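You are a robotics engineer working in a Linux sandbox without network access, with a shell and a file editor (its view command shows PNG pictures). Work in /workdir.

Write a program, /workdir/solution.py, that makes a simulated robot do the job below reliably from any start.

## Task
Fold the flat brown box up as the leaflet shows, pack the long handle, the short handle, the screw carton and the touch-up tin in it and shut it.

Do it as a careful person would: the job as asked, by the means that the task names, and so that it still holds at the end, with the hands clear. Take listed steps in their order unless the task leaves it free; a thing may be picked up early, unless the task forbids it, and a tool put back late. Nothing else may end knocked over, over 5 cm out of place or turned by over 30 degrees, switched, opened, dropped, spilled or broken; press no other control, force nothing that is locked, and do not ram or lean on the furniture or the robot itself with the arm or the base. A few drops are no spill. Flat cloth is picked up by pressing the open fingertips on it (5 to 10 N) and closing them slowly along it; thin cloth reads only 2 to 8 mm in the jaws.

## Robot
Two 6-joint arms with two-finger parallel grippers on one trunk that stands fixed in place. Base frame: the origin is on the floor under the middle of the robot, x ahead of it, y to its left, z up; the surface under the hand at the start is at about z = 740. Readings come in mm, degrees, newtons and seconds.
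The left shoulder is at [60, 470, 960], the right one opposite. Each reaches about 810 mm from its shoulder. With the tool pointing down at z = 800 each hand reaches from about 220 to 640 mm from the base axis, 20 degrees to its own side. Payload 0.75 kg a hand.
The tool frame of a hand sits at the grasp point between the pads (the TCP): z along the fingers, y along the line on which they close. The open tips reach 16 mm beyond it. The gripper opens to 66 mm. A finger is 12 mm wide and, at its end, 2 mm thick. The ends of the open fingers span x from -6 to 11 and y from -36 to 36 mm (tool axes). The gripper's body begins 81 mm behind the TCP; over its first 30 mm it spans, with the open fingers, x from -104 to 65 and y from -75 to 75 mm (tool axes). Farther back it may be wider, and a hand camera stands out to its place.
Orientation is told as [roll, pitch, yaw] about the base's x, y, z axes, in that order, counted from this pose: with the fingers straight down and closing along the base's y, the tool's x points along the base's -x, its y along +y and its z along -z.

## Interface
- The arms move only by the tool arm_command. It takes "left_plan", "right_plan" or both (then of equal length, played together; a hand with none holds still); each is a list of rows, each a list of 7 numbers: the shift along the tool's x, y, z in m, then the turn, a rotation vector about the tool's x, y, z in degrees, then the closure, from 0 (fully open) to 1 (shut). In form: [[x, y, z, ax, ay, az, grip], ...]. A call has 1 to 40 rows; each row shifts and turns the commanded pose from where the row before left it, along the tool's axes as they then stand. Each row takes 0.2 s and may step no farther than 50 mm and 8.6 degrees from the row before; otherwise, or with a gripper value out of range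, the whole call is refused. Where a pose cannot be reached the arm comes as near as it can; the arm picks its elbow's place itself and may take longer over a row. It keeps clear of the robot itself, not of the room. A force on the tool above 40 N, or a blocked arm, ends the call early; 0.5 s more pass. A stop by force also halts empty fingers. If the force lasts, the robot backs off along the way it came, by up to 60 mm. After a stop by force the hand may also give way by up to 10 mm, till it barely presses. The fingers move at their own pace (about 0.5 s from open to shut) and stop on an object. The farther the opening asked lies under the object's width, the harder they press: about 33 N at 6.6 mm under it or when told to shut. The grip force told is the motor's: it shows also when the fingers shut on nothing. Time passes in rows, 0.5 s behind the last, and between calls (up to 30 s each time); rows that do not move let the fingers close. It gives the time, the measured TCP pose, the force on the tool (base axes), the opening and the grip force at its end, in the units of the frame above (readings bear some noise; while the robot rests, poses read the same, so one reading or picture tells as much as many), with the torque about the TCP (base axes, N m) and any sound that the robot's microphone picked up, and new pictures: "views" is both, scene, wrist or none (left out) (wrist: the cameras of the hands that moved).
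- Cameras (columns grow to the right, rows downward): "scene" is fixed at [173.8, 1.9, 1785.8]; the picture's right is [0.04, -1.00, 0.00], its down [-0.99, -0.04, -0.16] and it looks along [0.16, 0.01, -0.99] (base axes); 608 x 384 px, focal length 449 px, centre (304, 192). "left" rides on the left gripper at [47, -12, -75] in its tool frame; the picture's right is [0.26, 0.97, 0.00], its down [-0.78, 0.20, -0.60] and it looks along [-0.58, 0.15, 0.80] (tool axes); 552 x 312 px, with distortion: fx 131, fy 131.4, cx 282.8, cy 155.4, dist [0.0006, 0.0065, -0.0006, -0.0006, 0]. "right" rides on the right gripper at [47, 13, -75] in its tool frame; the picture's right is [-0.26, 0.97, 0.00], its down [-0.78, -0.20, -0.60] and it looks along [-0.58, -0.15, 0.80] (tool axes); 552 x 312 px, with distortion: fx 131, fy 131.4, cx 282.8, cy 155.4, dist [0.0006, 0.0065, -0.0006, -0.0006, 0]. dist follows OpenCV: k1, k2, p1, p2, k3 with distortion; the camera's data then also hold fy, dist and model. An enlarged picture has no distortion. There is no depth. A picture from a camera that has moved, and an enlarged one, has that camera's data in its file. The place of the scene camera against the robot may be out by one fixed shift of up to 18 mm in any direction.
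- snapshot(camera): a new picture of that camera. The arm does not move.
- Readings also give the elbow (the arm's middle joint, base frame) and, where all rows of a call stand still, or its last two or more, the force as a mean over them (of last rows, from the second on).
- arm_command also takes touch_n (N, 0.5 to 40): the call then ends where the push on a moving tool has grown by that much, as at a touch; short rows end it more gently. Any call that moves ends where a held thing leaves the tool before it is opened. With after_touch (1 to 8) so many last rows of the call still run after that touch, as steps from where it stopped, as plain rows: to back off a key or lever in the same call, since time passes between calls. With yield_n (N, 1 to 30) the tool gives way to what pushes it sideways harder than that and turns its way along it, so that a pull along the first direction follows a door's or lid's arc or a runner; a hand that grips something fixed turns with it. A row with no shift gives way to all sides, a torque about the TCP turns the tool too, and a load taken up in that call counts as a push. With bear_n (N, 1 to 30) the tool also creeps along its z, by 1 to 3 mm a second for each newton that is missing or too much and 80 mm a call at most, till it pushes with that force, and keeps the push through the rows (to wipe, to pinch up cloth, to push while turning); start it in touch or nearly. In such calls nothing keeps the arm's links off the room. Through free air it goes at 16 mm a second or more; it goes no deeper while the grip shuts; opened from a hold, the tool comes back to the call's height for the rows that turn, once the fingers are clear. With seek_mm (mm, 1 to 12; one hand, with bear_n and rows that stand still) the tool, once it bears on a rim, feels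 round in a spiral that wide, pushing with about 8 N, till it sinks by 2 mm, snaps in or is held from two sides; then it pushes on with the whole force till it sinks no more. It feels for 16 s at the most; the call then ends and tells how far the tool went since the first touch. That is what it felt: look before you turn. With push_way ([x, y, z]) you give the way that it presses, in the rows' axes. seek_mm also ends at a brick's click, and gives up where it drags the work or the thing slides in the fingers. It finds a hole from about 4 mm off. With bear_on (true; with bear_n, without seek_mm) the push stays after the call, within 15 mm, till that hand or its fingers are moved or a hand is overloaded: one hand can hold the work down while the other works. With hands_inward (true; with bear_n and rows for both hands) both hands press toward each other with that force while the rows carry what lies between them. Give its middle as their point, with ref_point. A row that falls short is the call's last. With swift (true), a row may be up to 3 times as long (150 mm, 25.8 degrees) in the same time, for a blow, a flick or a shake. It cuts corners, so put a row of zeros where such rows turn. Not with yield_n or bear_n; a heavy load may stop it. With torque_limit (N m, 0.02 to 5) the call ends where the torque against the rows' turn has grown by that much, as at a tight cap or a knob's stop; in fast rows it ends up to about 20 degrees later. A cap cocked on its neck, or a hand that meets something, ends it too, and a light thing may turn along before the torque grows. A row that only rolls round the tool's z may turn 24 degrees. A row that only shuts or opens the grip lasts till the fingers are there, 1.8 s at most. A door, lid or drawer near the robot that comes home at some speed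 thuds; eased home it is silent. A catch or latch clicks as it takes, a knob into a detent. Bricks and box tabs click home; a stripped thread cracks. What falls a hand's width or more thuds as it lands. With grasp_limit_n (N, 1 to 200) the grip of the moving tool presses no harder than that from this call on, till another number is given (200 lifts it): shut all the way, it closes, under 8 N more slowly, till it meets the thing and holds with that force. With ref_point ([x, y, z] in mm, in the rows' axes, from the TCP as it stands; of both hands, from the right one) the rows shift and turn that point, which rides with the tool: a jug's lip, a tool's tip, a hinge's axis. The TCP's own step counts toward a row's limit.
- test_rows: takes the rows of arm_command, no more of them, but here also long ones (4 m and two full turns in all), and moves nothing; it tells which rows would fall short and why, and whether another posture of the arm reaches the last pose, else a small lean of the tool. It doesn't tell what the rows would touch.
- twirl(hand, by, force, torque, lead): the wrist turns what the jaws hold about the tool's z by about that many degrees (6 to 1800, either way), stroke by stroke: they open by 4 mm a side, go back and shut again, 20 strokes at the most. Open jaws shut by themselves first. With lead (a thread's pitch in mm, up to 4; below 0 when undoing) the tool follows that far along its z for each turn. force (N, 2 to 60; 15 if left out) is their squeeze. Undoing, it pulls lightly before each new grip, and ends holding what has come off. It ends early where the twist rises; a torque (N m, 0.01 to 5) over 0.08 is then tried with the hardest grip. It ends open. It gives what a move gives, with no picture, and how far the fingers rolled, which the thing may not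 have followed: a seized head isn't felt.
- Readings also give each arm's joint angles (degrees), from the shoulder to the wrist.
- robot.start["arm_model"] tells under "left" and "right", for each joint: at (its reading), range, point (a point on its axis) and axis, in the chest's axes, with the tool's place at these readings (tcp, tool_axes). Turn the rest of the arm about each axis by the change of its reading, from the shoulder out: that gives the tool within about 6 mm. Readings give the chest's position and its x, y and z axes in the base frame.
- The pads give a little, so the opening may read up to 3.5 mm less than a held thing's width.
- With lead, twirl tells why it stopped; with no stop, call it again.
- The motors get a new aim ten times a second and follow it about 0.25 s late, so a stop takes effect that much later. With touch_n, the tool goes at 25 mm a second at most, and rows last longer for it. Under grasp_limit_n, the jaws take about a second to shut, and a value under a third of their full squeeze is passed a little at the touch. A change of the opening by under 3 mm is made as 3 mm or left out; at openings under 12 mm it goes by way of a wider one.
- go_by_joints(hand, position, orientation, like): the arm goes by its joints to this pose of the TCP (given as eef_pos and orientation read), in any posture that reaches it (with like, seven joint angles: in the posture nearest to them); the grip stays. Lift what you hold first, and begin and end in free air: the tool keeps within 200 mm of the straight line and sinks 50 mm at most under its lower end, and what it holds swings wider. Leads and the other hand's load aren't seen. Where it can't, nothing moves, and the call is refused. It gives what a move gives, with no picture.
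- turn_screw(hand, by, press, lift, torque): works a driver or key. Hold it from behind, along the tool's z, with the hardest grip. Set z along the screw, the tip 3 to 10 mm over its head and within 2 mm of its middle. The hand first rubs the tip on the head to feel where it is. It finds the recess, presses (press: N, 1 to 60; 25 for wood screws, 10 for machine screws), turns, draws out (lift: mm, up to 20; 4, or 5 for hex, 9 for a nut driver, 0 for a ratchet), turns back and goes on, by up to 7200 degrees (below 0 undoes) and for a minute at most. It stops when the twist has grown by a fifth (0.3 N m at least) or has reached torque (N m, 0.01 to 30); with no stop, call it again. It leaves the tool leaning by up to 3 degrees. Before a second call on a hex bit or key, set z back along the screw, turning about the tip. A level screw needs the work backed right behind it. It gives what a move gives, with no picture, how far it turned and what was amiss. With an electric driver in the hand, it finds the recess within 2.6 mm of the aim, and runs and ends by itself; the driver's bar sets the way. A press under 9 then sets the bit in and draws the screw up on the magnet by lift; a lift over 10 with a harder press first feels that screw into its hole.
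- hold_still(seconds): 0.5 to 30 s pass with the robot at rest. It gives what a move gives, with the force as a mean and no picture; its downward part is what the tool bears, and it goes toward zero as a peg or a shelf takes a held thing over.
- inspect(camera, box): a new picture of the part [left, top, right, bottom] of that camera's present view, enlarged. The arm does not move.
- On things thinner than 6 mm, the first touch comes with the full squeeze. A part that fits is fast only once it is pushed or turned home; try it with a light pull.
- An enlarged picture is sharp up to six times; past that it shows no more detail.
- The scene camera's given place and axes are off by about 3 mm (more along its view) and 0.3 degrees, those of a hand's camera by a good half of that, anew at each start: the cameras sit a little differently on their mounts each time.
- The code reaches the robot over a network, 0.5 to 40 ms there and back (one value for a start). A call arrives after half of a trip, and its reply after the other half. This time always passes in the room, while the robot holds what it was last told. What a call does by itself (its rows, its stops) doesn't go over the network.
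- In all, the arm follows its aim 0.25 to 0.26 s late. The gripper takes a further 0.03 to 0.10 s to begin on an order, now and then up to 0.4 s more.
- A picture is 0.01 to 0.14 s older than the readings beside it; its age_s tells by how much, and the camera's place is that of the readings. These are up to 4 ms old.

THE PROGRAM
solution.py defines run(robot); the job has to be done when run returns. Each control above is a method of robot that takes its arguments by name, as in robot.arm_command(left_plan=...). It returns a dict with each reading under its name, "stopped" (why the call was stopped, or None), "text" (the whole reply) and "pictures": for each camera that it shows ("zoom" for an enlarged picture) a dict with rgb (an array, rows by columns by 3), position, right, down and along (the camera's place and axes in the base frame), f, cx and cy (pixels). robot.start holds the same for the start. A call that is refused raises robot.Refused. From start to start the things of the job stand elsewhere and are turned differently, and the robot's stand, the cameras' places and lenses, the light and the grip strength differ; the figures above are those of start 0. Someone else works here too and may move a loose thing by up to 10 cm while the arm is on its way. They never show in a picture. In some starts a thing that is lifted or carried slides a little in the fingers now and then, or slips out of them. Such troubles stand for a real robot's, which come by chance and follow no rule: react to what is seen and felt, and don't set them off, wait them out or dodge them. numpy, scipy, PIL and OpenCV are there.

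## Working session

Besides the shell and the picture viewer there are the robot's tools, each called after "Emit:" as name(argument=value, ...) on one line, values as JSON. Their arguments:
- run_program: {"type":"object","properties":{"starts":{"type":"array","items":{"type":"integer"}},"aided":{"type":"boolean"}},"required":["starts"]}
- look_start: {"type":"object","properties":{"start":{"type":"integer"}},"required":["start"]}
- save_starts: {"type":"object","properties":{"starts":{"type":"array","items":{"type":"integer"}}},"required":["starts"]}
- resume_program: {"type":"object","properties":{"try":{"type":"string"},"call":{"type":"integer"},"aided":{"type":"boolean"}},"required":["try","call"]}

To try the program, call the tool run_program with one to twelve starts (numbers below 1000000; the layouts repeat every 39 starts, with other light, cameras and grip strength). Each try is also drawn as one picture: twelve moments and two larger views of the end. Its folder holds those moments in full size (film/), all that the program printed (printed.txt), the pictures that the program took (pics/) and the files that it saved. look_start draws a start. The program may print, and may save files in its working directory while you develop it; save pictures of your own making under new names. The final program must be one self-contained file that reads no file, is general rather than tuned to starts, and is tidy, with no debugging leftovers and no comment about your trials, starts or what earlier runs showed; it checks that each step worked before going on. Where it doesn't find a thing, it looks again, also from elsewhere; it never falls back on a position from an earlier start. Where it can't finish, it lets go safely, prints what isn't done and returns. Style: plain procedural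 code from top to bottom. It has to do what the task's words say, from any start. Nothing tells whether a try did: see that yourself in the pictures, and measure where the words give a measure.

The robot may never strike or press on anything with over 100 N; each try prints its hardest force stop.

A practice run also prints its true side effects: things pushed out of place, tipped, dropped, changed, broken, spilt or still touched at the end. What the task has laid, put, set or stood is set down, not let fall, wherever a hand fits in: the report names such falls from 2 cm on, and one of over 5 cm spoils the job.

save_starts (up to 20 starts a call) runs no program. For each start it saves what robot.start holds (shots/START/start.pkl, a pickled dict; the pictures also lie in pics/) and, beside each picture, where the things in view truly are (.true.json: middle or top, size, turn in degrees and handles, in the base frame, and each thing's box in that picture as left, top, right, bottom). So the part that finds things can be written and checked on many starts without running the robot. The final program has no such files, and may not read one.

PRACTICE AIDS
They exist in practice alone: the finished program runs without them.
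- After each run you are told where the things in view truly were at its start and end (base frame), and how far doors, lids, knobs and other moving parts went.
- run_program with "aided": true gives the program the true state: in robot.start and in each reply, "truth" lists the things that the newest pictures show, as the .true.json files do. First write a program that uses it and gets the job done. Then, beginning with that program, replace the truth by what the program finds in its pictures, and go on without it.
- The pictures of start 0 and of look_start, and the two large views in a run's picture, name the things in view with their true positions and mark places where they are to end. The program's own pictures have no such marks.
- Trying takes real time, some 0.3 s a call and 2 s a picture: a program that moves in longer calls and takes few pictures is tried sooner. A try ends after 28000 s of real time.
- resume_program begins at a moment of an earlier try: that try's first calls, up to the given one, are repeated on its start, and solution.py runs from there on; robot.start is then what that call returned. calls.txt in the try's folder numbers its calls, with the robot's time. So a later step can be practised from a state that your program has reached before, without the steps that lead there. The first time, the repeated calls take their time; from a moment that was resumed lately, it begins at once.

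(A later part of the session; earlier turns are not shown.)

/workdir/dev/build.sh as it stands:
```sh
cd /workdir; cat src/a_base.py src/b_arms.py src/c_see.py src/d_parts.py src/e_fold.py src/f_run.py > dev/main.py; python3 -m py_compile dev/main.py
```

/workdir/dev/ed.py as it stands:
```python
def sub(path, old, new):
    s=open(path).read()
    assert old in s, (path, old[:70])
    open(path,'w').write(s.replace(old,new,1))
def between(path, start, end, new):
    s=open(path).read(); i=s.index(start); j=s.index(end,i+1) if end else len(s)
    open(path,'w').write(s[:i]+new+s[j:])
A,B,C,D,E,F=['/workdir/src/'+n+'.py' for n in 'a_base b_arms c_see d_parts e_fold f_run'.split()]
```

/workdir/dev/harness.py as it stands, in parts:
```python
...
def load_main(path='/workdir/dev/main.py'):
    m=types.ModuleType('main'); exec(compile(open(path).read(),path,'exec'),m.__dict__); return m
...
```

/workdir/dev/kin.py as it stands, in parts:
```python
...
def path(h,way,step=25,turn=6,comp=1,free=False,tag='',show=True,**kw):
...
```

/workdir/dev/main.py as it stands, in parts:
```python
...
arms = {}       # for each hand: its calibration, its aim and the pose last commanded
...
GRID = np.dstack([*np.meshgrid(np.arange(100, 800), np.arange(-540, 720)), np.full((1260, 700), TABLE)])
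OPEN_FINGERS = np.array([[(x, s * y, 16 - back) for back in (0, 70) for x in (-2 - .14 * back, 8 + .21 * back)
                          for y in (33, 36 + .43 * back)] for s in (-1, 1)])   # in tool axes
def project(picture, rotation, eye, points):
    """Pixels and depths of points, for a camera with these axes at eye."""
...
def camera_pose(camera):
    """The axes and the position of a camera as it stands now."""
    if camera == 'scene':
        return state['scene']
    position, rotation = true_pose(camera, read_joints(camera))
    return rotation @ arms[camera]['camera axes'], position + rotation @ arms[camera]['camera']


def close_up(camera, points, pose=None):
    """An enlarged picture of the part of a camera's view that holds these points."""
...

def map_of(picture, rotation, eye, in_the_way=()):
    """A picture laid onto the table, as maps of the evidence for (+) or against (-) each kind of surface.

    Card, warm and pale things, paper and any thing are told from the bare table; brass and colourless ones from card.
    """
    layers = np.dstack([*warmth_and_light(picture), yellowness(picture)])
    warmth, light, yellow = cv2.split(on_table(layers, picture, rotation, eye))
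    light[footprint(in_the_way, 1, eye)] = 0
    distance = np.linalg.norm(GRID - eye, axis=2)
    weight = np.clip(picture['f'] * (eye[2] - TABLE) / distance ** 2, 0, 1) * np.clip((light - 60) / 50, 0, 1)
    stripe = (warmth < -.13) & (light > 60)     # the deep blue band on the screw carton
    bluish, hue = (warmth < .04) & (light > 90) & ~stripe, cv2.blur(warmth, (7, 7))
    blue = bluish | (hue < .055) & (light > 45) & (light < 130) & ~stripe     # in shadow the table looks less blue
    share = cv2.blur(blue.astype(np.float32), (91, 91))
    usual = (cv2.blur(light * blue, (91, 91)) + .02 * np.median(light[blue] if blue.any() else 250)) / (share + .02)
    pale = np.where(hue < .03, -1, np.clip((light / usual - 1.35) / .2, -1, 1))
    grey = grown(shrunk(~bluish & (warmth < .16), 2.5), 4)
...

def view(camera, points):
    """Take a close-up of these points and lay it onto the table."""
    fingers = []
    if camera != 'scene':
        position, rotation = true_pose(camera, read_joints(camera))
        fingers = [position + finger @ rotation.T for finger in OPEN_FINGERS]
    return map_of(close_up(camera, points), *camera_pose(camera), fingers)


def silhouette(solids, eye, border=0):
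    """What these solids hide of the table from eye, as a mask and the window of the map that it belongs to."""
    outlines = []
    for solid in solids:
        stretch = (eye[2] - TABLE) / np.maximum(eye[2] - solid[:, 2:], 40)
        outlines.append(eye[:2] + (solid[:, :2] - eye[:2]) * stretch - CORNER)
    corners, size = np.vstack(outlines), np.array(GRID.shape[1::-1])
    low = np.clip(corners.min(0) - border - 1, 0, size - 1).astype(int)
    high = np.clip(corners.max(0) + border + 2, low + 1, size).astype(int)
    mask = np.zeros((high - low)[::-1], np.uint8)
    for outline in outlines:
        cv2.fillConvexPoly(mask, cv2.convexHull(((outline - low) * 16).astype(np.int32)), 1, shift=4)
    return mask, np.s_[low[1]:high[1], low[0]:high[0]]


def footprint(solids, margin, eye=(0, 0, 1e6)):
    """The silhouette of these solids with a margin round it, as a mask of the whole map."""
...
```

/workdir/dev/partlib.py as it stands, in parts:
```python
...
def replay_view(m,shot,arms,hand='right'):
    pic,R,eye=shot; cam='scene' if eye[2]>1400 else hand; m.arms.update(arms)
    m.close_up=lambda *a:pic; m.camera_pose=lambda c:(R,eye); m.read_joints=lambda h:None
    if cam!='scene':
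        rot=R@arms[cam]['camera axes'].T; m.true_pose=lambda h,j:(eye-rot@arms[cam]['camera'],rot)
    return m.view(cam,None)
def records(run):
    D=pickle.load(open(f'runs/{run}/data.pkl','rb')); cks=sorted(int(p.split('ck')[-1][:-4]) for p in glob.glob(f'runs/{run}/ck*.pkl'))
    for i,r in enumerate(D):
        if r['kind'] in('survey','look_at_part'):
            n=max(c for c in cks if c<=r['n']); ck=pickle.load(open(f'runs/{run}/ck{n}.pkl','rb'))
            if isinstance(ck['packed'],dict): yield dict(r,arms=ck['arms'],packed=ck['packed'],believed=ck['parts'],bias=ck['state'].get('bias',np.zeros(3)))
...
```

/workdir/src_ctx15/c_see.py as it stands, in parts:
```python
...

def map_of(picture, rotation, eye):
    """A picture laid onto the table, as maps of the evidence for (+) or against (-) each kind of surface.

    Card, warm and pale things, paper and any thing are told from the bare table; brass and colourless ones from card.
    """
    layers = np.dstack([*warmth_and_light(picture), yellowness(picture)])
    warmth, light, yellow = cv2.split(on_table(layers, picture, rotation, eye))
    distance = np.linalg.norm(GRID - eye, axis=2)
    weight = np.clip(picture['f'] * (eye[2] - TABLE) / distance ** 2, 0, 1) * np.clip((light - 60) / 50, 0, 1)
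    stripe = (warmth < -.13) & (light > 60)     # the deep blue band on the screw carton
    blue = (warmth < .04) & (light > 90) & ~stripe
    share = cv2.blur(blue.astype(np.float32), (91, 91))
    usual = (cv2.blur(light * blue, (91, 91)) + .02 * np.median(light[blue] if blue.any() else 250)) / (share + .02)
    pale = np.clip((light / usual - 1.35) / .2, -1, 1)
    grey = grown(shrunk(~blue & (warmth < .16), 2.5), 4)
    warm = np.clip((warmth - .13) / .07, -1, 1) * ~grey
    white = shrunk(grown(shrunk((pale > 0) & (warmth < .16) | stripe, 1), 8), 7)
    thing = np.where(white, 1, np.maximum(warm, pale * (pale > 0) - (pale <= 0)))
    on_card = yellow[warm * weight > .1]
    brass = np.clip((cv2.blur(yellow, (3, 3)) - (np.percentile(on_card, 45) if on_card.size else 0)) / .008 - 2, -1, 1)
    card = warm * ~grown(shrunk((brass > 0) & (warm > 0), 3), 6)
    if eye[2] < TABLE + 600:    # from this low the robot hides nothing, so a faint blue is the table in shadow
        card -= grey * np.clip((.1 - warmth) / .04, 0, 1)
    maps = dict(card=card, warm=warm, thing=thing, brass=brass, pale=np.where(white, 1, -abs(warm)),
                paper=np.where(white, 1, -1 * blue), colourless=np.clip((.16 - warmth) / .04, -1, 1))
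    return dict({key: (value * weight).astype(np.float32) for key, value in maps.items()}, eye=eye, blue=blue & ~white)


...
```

View /workdir/dev/refit.png

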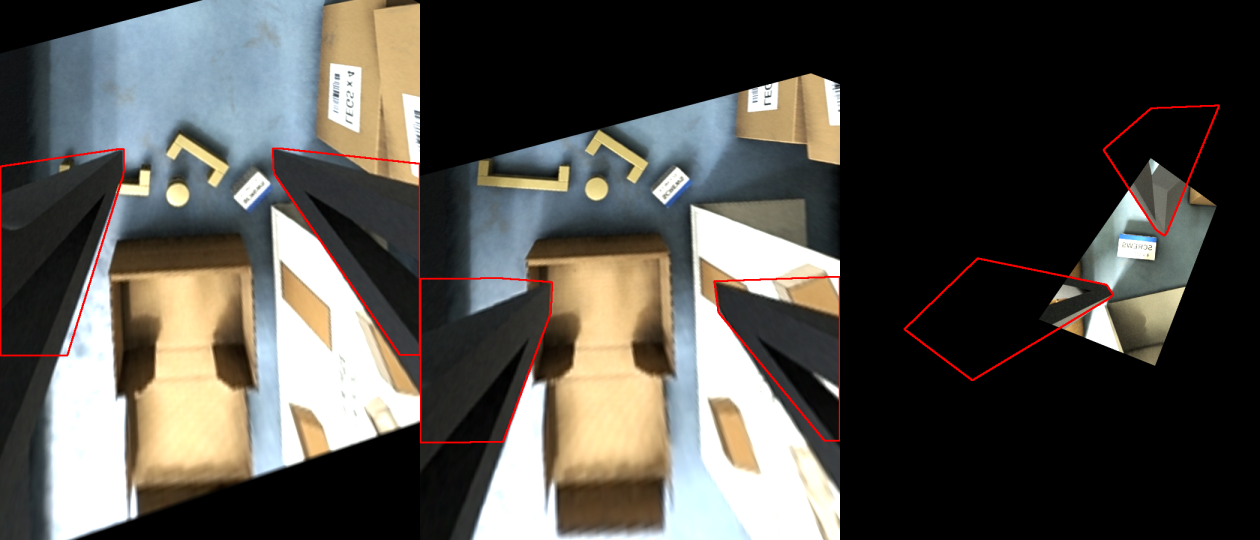

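```bash
cd /workdir; cat > /tmp/e7.py <<'EOF'
from ed import *
between(C, "def view(camera, points):", "def silhouette(", '''def view(camera, points):
    """Take a close-up of these points and lay it onto the table."""
    picture = close_up(camera, points)
    rgb = picture['rgb'].copy()
    for finger in OPEN_FINGERS if camera in arms else ():   # a finger can look as blue as the table, or as pale as paper
        outline = project(picture, arms[camera]['camera axes'], arms[camera]['camera'], finger)[0]
        cv2.fillConvexPoly(rgb, cv2.convexHull(outline.astype(np.int32)), 0)
    return map_of(dict(picture, rgb=rgb), *camera_pose(camera))


'''.replace("   # a finger can look as blue as the table, or as pale as paper","   # they can look as blue as the table, or as pale as paper"))
sub(C, "def map_of(picture, rotation, eye, in_the_way=()):", "def map_of(picture, rotation, eye):")
sub(C, "    light[footprint(in_the_way, 1, eye)] = 0\n", "")
sub(C, "for back in (0, 70)", "for back in (0, 80)")
EOF
PYTHONPATH=dev python3 /tmp/e7.py && sh dev/build.sh; awk 'length>120' dev/main.py; python3 - <<'EOF'
import sys; sys.path.insert(0,'dev')
from partlib import *
m=load_main(); tiles=[]
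for run,n in (('098_start227',317),('105_start272',385),('105_start283',36)):
    r=[r for r in records(run) if r['n']==n][0]
    for s in r['shots'][-2:-1] or r['shots']:
        got={}; mo=m.map_of; m.map_of=lambda p,R,e:got.update(p=p); replay_view(m,s,r['arms']); m.map_of=mo
        im=np.clip(s[0]['rgb']*2.,0,255).astype(np.uint8)
        cv2.drawContours(im,cv2.findContours(((got['p']['rgb']==0).all(2)).astype(np.uint8),cv2.RETR_LIST,cv2.CHAIN_APPROX_NONE)[0],-1,(255,0,0),1)
        tiles.append(cv2.resize(im,(600,340),interpolation=cv2.INTER_AREA))
cv2.imwrite('dev/refit.png',np.hstack(tiles)[...,::-1])
EOF
cat dev/boxvar.py | head -40
```

```text
"replay look_at_box with text variants of main.py; angle errors against the truth.  usage: boxvar.py variants.py glob..."
import sys,glob; sys.path.insert(0,'/workdir/dev')
from harness import *
from multiprocessing import Pool
import cv2
VAR={}; exec(open(sys.argv[1]).read())
def variant(subs):
    src=open('/workdir/dev/main.py').read()
    for a,b in subs: assert a in src,a; src=src.replace(a,b)
    m=types.ModuleType('main'); exec(compile(src,'main','exec'),m.__dict__); return m
def one(run):
    cv2.setNumThreads(1); out=[]; M={k:variant(v) for k,v in VAR.items()}
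    for d in pickle.load(open(run+'/data.pkl','rb')):
        if d['kind']!='look_at_box' or not d['args'] or len(d['shots'])!=3: continue
        if "ONLY" in globals() and not set(d["args"])&ONLY: continue
        R={}
        for k,m in M.items():
            m.box.update(copy.deepcopy(d['before'])); ch=d['args']
            free=[n for n,(p,*_) in m.PANELS.items() if n in ch or m.box['angles'][n]>3 or n.endswith(' ear') and m.box['angles'][p]>30]
            R[k]=m.fit_box([m.map_of(*s) for s in d['shots'][:3]],m.box['place'],free,ch)
        tp,ta=truth_box(m,d['T']); out.append(dict(run=run[5:],n=d['n'],ch=ch,free=free,R=R,ta=ta,tp=tp))
    return out
if __name__=='__main__':
    runs=sorted(r[:-9] for g in sys.argv[2:] for r in glob.glob(g+'/data.pkl'))
    with Pool(2) as p: res=sum(p.map(one,runs,1),[])
    pickle.dump(res,open('/workdir/dev/boxvar.pkl','wb'))
```

View /workdir/dev/refit.png

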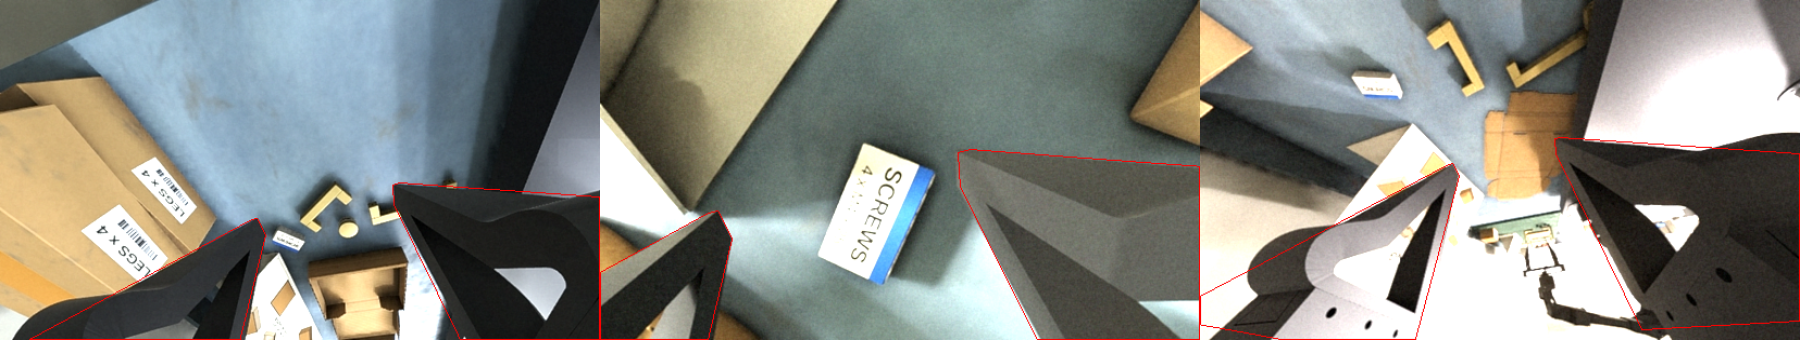

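```bash
cd /workdir; ls; wc -l src/*.py dev/main.py; cat dev/build.sh; cat solution.py | head -30
```

```text
__pycache__
dev
fallback_086.py
fallback_090.py
fallback_095.py
fallback_098.py
fallback_099.py
fallback_102.py
pics
runs
shots
solution.py
src
src_ctx10
src_ctx11
src_ctx12
src_ctx13
src_ctx14
src_ctx15
src_ctx7
src_ctx8
src_ctx9
start0
   128 src/a_base.py
   235 src/b_arms.py
   529 src/c_see.py
   348 src/d_parts.py
   413 src/e_fold.py
   166 src/f_run.py
  1819 dev/main.py
  3638 total
cd /workdir; cat src/a_base.py src/b_arms.py src/c_see.py src/d_parts.py src/e_fold.py src/f_run.py > dev/main.py; python3 -m py_compile dev/main.py
import sys; sys.path.insert(0,'/workdir/dev')
from harness import *
def run(robot):
    m,P=setup(robot,resume=None)
    def job():
        m.run(P)
    guarded(m,job)
```

```bash
cd /workdir; sh dev/build.sh; cp -r src src_ctx16; sed -n 1,365p dev/main.py
```

```text
"""Fold the flat mailer box, pack the two handles, the screw carton and the tin in it, and shut it.

Lengths are in mm, angles in degrees, forces in N. The box frame has its origin on the table under the
middle of the box's floor; u runs across the box, away from the robot, and v along it, toward the lid.

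The card springs back by nearly half of any fold and is too thin to pinch off the table. So a panel is
first creased by holding it down and tipping the rest of the box up, and then folded well past its angle.
"""
import cv2
import numpy as np
from scipy.ndimage import map_coordinates
from scipy.optimize import least_squares

TABLE = 740.0
SIDE = {'left': 1, 'right': -1}
END = {-1: 'near', 1: 'far'}
LATCHED = 67    # a front wall that is seen to stand steeper than this is latched; a loose one springs back farther

state = {}      # the robot, its last reply, the scene camera's pose and what is known of the table
arms = {}       # for each hand: its calibration, its aim and the pose last commanded
box = {}        # the box's place (x, y, yaw) and the angles of its panels
parts = {}      # the place (x, y, yaw) of each part that is still to be packed, or None if it is not seen
packed = {}     # the place (u, v, turn) of each part that was set down in the box


class Trouble(Exception):
    """A move or a step did not go as planned."""


# ---------------------------------------------------------------- geometry

def rot(x=0.0, y=0.0, z=0.0):
    """The rotation with this rotation vector."""
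    return cv2.Rodrigues(np.radians(np.array([x, y, z], float)))[0]


def rotvec(rotation):
    return np.degrees(cv2.Rodrigues(np.ascontiguousarray(rotation))[0].ravel())


def cos_sin(angle):
    return np.cos(np.radians(angle)), np.sin(np.radians(angle))


def placed(place, points):
    """Points of a thing that lies on the table at place (x, y, yaw), in the base frame."""
    return np.asarray(points, float) @ rot(z=place[2]).T + [place[0], place[1], TABLE]


def relative(place, points):
    """The reverse of placed."""
    return (np.asarray(points, float) - [place[0], place[1], TABLE]) @ rot(z=place[2])


def prism(outline, height):
    return np.array([(x, y, z) for z in (0, height) for x, y in outline], float)


def rectangle(x0, x1, y0, y1):
    return [(x0, y0), (x1, y0), (x1, y1), (x0, y1)]


# ---------------------------------------------------------------- the box and the parts

def cut_blank():
    """For each panel: its parent, a point on its hinge, the hinge's axis, and its shape as it lies flat."""
    panels = {}
    for name, parent, axis, (u0, v0), (u1, v1) in (
            ('floor', None, 0, (101.5, -91.5), (101.5, 91.5)),
            ('front wall', 'floor', -1, (102, -91.5), (102, -139.5)),
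            ('wall top', 'front wall', -1, (98.3, -139.5), (98.3, -145.8)),
            ('inner wall', 'wall top', -1, (98.3, -145.8), (95.5, -191.8)),
            ('back wall', 'floor', 1, (101, 91.5), (101, 139.5)),
            ('lid', 'back wall', 1, (97, 139.5), (97, 311.7)),
            ('flap', 'lid', 1, (91.3, 311.7), (80.3, 350.7))):
        panels[name] = (parent, (0, v0, 1.5), (axis, 0, 0), prism([(-u0, v0), (u0, v0), (u1, v1), (-u1, v1)], 3))
    for s, end in END.items():
        for name, parent, hinge, axis, outline in (
                ('side', 'floor', (101.5, 0), (0, -s, 0), rectangle(101.5, 148.7, -88.5, 88.5)),
                ('front ear', end + ' side', (0, -88.5), (-1, 0, 0),
                 [(104, -147.6), (136.7, -147.6), (146.7, -127.5), (146.7, -88.5), (104, -88.5)]),
                ('back ear', end + ' side', (0, 88.5), (1, 0, 0),
                 [(104, 88.5), (146.7, 88.5), (146.7, 123), (136.7, 143), (104, 143)]),
                ('wing', 'lid', (97, 0), (0, -s, 0),
                 [(97, 145.5), (104, 147), (113, 152.5), (121.5, 162), (129.5, 175), (136.3, 189), (136.3, 289),
                  (97, 304.5)])):
            panels[f'{end} {name}'] = (parent, (s * hinge[0], hinge[1], 1.5), axis,
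                                       prism([(s * u, v) for u, v in outline], 3))
    return panels


def handle(length, slot, reach):
    end = length / 2
    blocks = [rectangle(-end, end, 4, 20), rectangle(-end, 16 - end, -20, 4), rectangle(end - 16, end, -20, 4)]
    by_bar = [(x, 12, turn, 16) for x in (0, -14, 14) for turn in (0, 180)]
    by_post = [(x, -10, turn, 16) for x in (8 - end, end - 8) for turn in (90, -90)]
    return dict(solids=[prism(block, 16) for block in blocks], squeeze=25, reach=reach, slot=slot,
                grips=by_bar + by_post)


PANELS = cut_blank()
ROLLED = {'front wall': 90, 'wall top': 82, 'inner wall': 98, 'near front ear': 90, 'far front ear': 90}
MOUTH = np.array([(u, v, 50) for u, v in rectangle(-98, 98, -84, 86)])
LEAFLET = np.array([(x, y, z) for y in (-210, 210) for x, z in ((0, 0), (145, 265))])

# A grip is (x, y, turn of the jaws, width) in the part's frame, and a slot is (u, v) in the box.
# With the wrist farther out than reach, the shoulder is hardly strong enough to lift the part.
PARTS = {
    'long handle': handle(144, (0, 56), 535),
    'short handle': handle(96, (-27, 3), 570),
    'screw carton': dict(solids=[prism(rectangle(-28, 28, -17, 17), 20)], squeeze=10, reach=585, slot=(-20, -47),
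                         grips=[(0, 0, 0, 34), (0, 0, 180, 34), (0, 0, 90, 56), (0, 0, -90, 56)]),
    'touch-up tin': dict(solids=[prism([18 * np.array(cos_sin(a)) for a in range(0, 360, 20)], 22)], squeeze=15,
                         reach=585, slot=(56, -20), grips=[(0, 0, turn, 36) for turn in range(0, 360, 30)])}


def box_solids(angles):
    """The panels in the box frame, folded to these angles."""
    frames = {None: (np.eye(3), np.zeros(3))}
    solids = []
    for name, (parent, hinge, axis, shape) in PANELS.items():
        turn = rot(*np.multiply(axis, angles[name]))
        rotation, shift = frames[parent]
        frames[name] = rotation @ turn, rotation @ (hinge - turn @ hinge) + shift
        solids.append(shape @ frames[name][0].T + frames[name][1])
    return solids


# ---------------------------------------------------------------- the arms

DOWN = np.diag([-1.0, 1.0, -1.0])
FLANGE = rot(y=-90) @ DOWN
UPPER_ARM = np.array([59.55, 0, 300])
FOREARM, HAND = 300.0, 199.7
REACH = 587                                             # of the wrist, with the elbow still a little bent
LOWEST = np.array([-174, -103, 3, -174, -104, -174])
HIGHEST = np.array([174, 69, 177, 174, 125, 174])
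STIFFNESS = np.array([130, 180, 350, 80, 200, 20.0])    # N m per radian
TRUNK = 'a hand would meet the trunk'


def shoulder(hand):
    return np.array([60, 470 * SIDE[hand], 960.0])


def wrist_of(hand, position, rotation):
    """Where the wrist is for this pose of the tool, counted from the shoulder."""
    return position - HAND * rotation[:, 2] - shoulder(hand)


def lowest_corner(rotation, y=0):
    return np.array([np.interp(rotation[2, 0], [-.05, .05], [8, -2]), y, 16])


def leaning(hand, position, rotation):
    """The pose with the hand leaning about its fingertips toward its shoulder, as far as it must to reach."""
    tips = position + rotation @ lowest_corner(rotation)
    shoulder_stop = HIGHEST[1] + arms[hand]['offsets'][1] - .5
    for _ in range(35):
        wrist = wrist_of(hand, position, rotation)
        if np.linalg.norm(wrist) < REACH and inverse(hand, position, rotation)[1] < shoulder_stop:
            break
        rotation = rotation @ rot(y=np.sign(wrist @ rotation[:, 0]))
        position = tips - rotation @ lowest_corner(rotation)
    return position, rotation


def forward(hand, joints):
    """The TCP's position and rotation for six joint angles."""
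    s = -SIDE[hand]
    waist = rot(z=s * joints[0])
    forearm = waist @ rot(y=joints[1] + joints[2] - 90)
    tool = forearm @ rot(x=s * joints[3]) @ rot(y=joints[4]) @ rot(x=s * joints[5]) @ FLANGE
    return shoulder(hand) + waist @ rot(y=joints[1]) @ UPPER_ARM + FOREARM * forearm[:, 0] + HAND * tool[:, 2], tool


def inverse(hand, position, rotation):
    """The joint angles for a pose, elbow up, or None if it is too far."""
    s = -SIDE[hand]
    wrist = wrist_of(hand, position, rotation)
    upper, span = np.linalg.norm(UPPER_ARM), np.linalg.norm(wrist)
    if not 60 < span < upper + FOREARM - 1:
        return None
    waist, rise = np.degrees([np.arctan2(wrist[1], wrist[0]), np.arcsin(wrist[2] / span)])
    at_shoulder = np.degrees(np.arccos((upper ** 2 + span ** 2 - FOREARM ** 2) / (2 * upper * span)))
    pitch = np.degrees(np.arccos((FOREARM ** 2 + span ** 2 - upper ** 2) / (2 * FOREARM * span))) - rise
    lift = np.degrees(np.arctan2(UPPER_ARM[2], UPPER_ARM[0])) - rise - at_shoulder
    rest = (rot(z=waist) @ rot(y=pitch)).T @ rotation @ FLANGE.T
    roll, bend, twist = np.degrees([np.arctan2(rest[1, 0], -rest[2, 0]), np.arccos(np.clip(rest[0, 0], -1, 1)),
                                    np.arctan2(rest[0, 1], rest[0, 2])])
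    return np.array([s * waist, lift, pitch + 90 - lift, s * roll, bend, s * twist])


def joints_for(hand, position, rotation):
    """What the motors have to read for the tool to be truly at this pose, or None if they cannot."""
    joints = inverse(hand, position, rotation)
    if joints is None:
        return None
    joints = joints - arms[hand]['offsets']
    return joints if (joints > LOWEST).all() and (joints < HIGHEST).all() else None


def read_joints(hand):
    reply = state['reply']
    roll, pitch, yaw = reply[hand + '_orientation']
    return inverse(hand, np.array(reply[hand + '_eef_pos']), rot(z=yaw) @ rot(y=pitch) @ rot(x=roll) @ DOWN)


def true_pose(hand, joints):
    return forward(hand, joints + arms[hand]['offsets'])


def aim(hand):
    return true_pose(hand, arms[hand]['joints'])


def gap_of(hand):
    return state['reply'][hand + '_finger_gap']


def lag_of(hand):
    """How far the tool is from its aim, in the box's axes."""
    return (true_pose(hand, read_joints(hand))[0] - aim(hand)[0]) @ rot(z=box['place'][2])


def play_and_sag(joints):
    """By how much each soft joint trails its command, from friction and from the arm's weight."""
    (c, s), forearm = cos_sin(joints[1]), cos_sin(joints[1] + joints[2])[1]
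    tool = forward('right', np.r_[0, joints[1:]])[1][0, 2]
    load = (UPPER_ARM[0] * c + UPPER_ARM[2] * s + 180 * forearm + 50 * tool) / 400
    return np.array([.19, .48 + .7 * load, .45, .2, .22, .2]), np.array([-.09, -1.5 * load, -.2, .28, -.23, -.08])


def next_row(hand, joints, gap, push):
    """The row that brings the soft arm to these joint angles and makes it press with the force push."""
    arm = arms[hand]
    play, sag = play_and_sag(joints)
    strain = np.zeros(6)
    if push.any():
        here = forward(hand, joints)[0]
        levers = np.array([forward(hand, joints + .01 * unit)[0] - here for unit in np.eye(6)]) / np.radians(10)
        strain = np.degrees(levers @ push / STIFFNESS)
    lead = np.clip(arm['lead'] + 3 * (joints - arm['joints']) + 1.5 * (strain - arm['strain']), -play, play)
    position, rotation = forward(hand, joints + strain + lead + sag)
    start, axes = arm['command']
    shift, turn = (position - start) @ axes, rotvec(axes.T @ rotation)
    share = 1 / max(1, np.linalg.norm(shift) / 49, np.linalg.norm(turn) / 8.5)
    arm.update(joints=joints, gap=gap, push=push, strain=strain, lead=lead,
               command=(start + axes @ shift * share, axes @ rot(*turn * share)))
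    return [float(x) for x in (*shift * share / 1000, *turn * share, np.clip(1 - gap / 66, 0, 1))]


def come_to_rest(hand, joints, command):
    arms[hand].update(joints=joints, command=command, lead=np.zeros(6), strain=np.zeros(6), push=np.zeros(3))


def lay_track(ways, step, turn):
    """Cut the hands' ways into rows of (joints, gap, push); a hand whose way is shorter waits at its end."""
    last = {hand: (*aim(hand), arms[hand]['gap'], arms[hand]['push']) for hand in ways}
    track = []
    for i in range(max(len(way) for way in ways.values())):
        goal, ends, count = {}, {}, 1
        for hand, way in ways.items():
            position, rotation, gap, push = way[min(i, len(way) - 1)]
            goal[hand] = *leaning(hand, position, rotation), gap, push
            ends[hand] = [inverse(hand, *point[:2]) for point in (last[hand], goal[hand])]
            if ends[hand][1] is None:
                raise Trouble(f'the {hand} hand cannot reach that far')
            angle = np.linalg.norm(rotvec(last[hand][1].T @ goal[hand][1]))
            (_, _, elbow, _, _, twist), least = abs(ends[hand][1] - ends[hand][0]), np.minimum(*ends[hand])
            count = max(count, np.linalg.norm(goal[hand][0] - last[hand][0]) / step,
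                        (angle if twist < 170 else twist + 60) / turn,
                        16 * elbow / max(least[2], 10),     # a nearly straight arm has to move gently
                        np.linalg.norm(goal[hand][3] - last[hand][3]) / 5 - .999)
        for share in np.linspace(0, 1, int(np.ceil(count)) + 1)[1:]:
            track.append({})
            for hand in ways:
                position, gap, push = (last[hand][k] + (goal[hand][k] - last[hand][k]) * share for k in (0, 2, 3))
                rotation = forward(hand, ends[hand][0] + (ends[hand][1] - ends[hand][0]) * share)[1]
                joints = joints_for(hand, position, rotation)
                if joints is None:
                    raise Trouble(f'the {hand} hand cannot go that way')
                track[-1][hand] = joints, gap, push
        last = goal
    return track


def go(left=(), right=(), step=25, turn=6, rubbing=False, **options):
    """Lead the hands through their waypoints (position, rotation, gap, push).

    With rubbing, card is meant to slide through the jaws, so a stop for a thing leaving the tool is passed over.
    """
    ways = {hand: way for hand, way in (('left', left), ('right', right)) if way}
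    track = lay_track(ways, step, turn)
    while track:
        rows = {hand + '_plan': [next_row(hand, *point[hand]) for point in track[:40]] for hand in ways}
        reply = state['reply'] = state['robot'].arm_command(**rows, **options)
        stop, done = reply['stopped'], 40
        if stop or 'out of reach' in reply['text']:
            state['adrift'] = True
            for hand in SIDE:
                joints = read_joints(hand)
                come_to_rest(hand, joints, forward(hand, joints + play_and_sag(joints)[1]))
            if not (rubbing and stop and 'held thing' in stop):
                raise Trouble(stop or (TRUNK if "robot's body" in reply['text'] else 'a pose was out of reach'))
            done = min(max(1, int(stop.split()[3]) - 1), max(1, len(track) - 1))
        state['clicks'] += str(reply.get('heard')).count('click')
        track = track[done:]


def swing(hand, position, rotation):
    """Go to a pose in free air by the joints, which also makes the commanded pose known exactly."""
    joints = joints_for(hand, *leaning(hand, position, rotation))
    if joints is None:
        raise Trouble(f'the {hand} hand cannot reach that pose')
    position, rotation = forward(hand, joints)
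    turned = rotation @ DOWN
    angles = np.degrees([np.arctan2(turned[2, 1], turned[2, 2]), -np.arcsin(turned[2, 0]),
                         np.arctan2(turned[1, 0], turned[0, 0])])
    state['reply'] = state['robot'].go_by_joints(hand=hand, position=position.tolist(), orientation=angles.tolist(),
                                                 like=np.insert(joints, 2, 0).tolist())
    come_to_rest(hand, joints, (position, rotation))


def waypoint(point, rotation, finger=0, gap=0, push=(0, 0, 0), place=None):
    """The waypoint that puts a fingertip's lowest corner at a point; all is given in the frame of the box (or place).

    finger is 1 or -1 for the pad on that side of the tool's y, 0 for the middle between the pads.
    """
    place = box['place'] if place is None else place
    axes, position = rot(z=place[2]), point - rotation @ lowest_corner(rotation, finger * gap / 2)
    return placed(place, position), axes @ rotation, gap, axes @ push


def across(hand, point, tilt=0, lean=25, finger=0, gap=0, push=(0, 0, 0)):
    """A waypoint with the jaws closing along u. The hand tilts toward +u and leans toward its own shoulder."""
    s = SIDE[hand]
    return waypoint(point, rot(y=tilt) @ rot(x=-s * lean) @ rot(z=-s * 90) @ DOWN, s * finger, gap, push)


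def along(point, tilt=0, finger=0, gap=0, push=(0, 0, 0)):
    """A waypoint with the jaws closing along v. The hand tilts toward +v."""
    return waypoint(point, rot(x=-tilt) @ DOWN, finger, gap, push)


def stay(hand, gap=None, push=(0, 0, 0), rise=0):
    """A waypoint at the hand's present aim, or above it."""
    position, rotation = aim(hand)
    return position + [0, 0, rise], rotation, arms[hand]['gap'] if gap is None else gap, rot(z=box['place'][2]) @ push


def let_go():
    """After trouble: stop pressing, loosen whatever is held and take the hands straight up."""
    for loosen, rise in ((False, 0), (True, 0), (True, 30), (True, 30), (True, 40)):
        for hand in SIDE:
            holding = state['reply'][hand + '_grasp_force'] > 3 and gap_of(hand) > 1
            gap = min(66, gap_of(hand) + 20) if loosen and holding else arms[hand]['gap']
            if aim(hand)[0][2] < TABLE + 230:
                try:
                    go(**{hand: [stay(hand, gap, rise=rise)] * 2}, step=10, rubbing=True, grasp_limit_n=200)
                except Trouble as trouble:
                    print(f'While letting go: {trouble}')

# ---------------------------------------------------------------- pictures as maps of the table
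```

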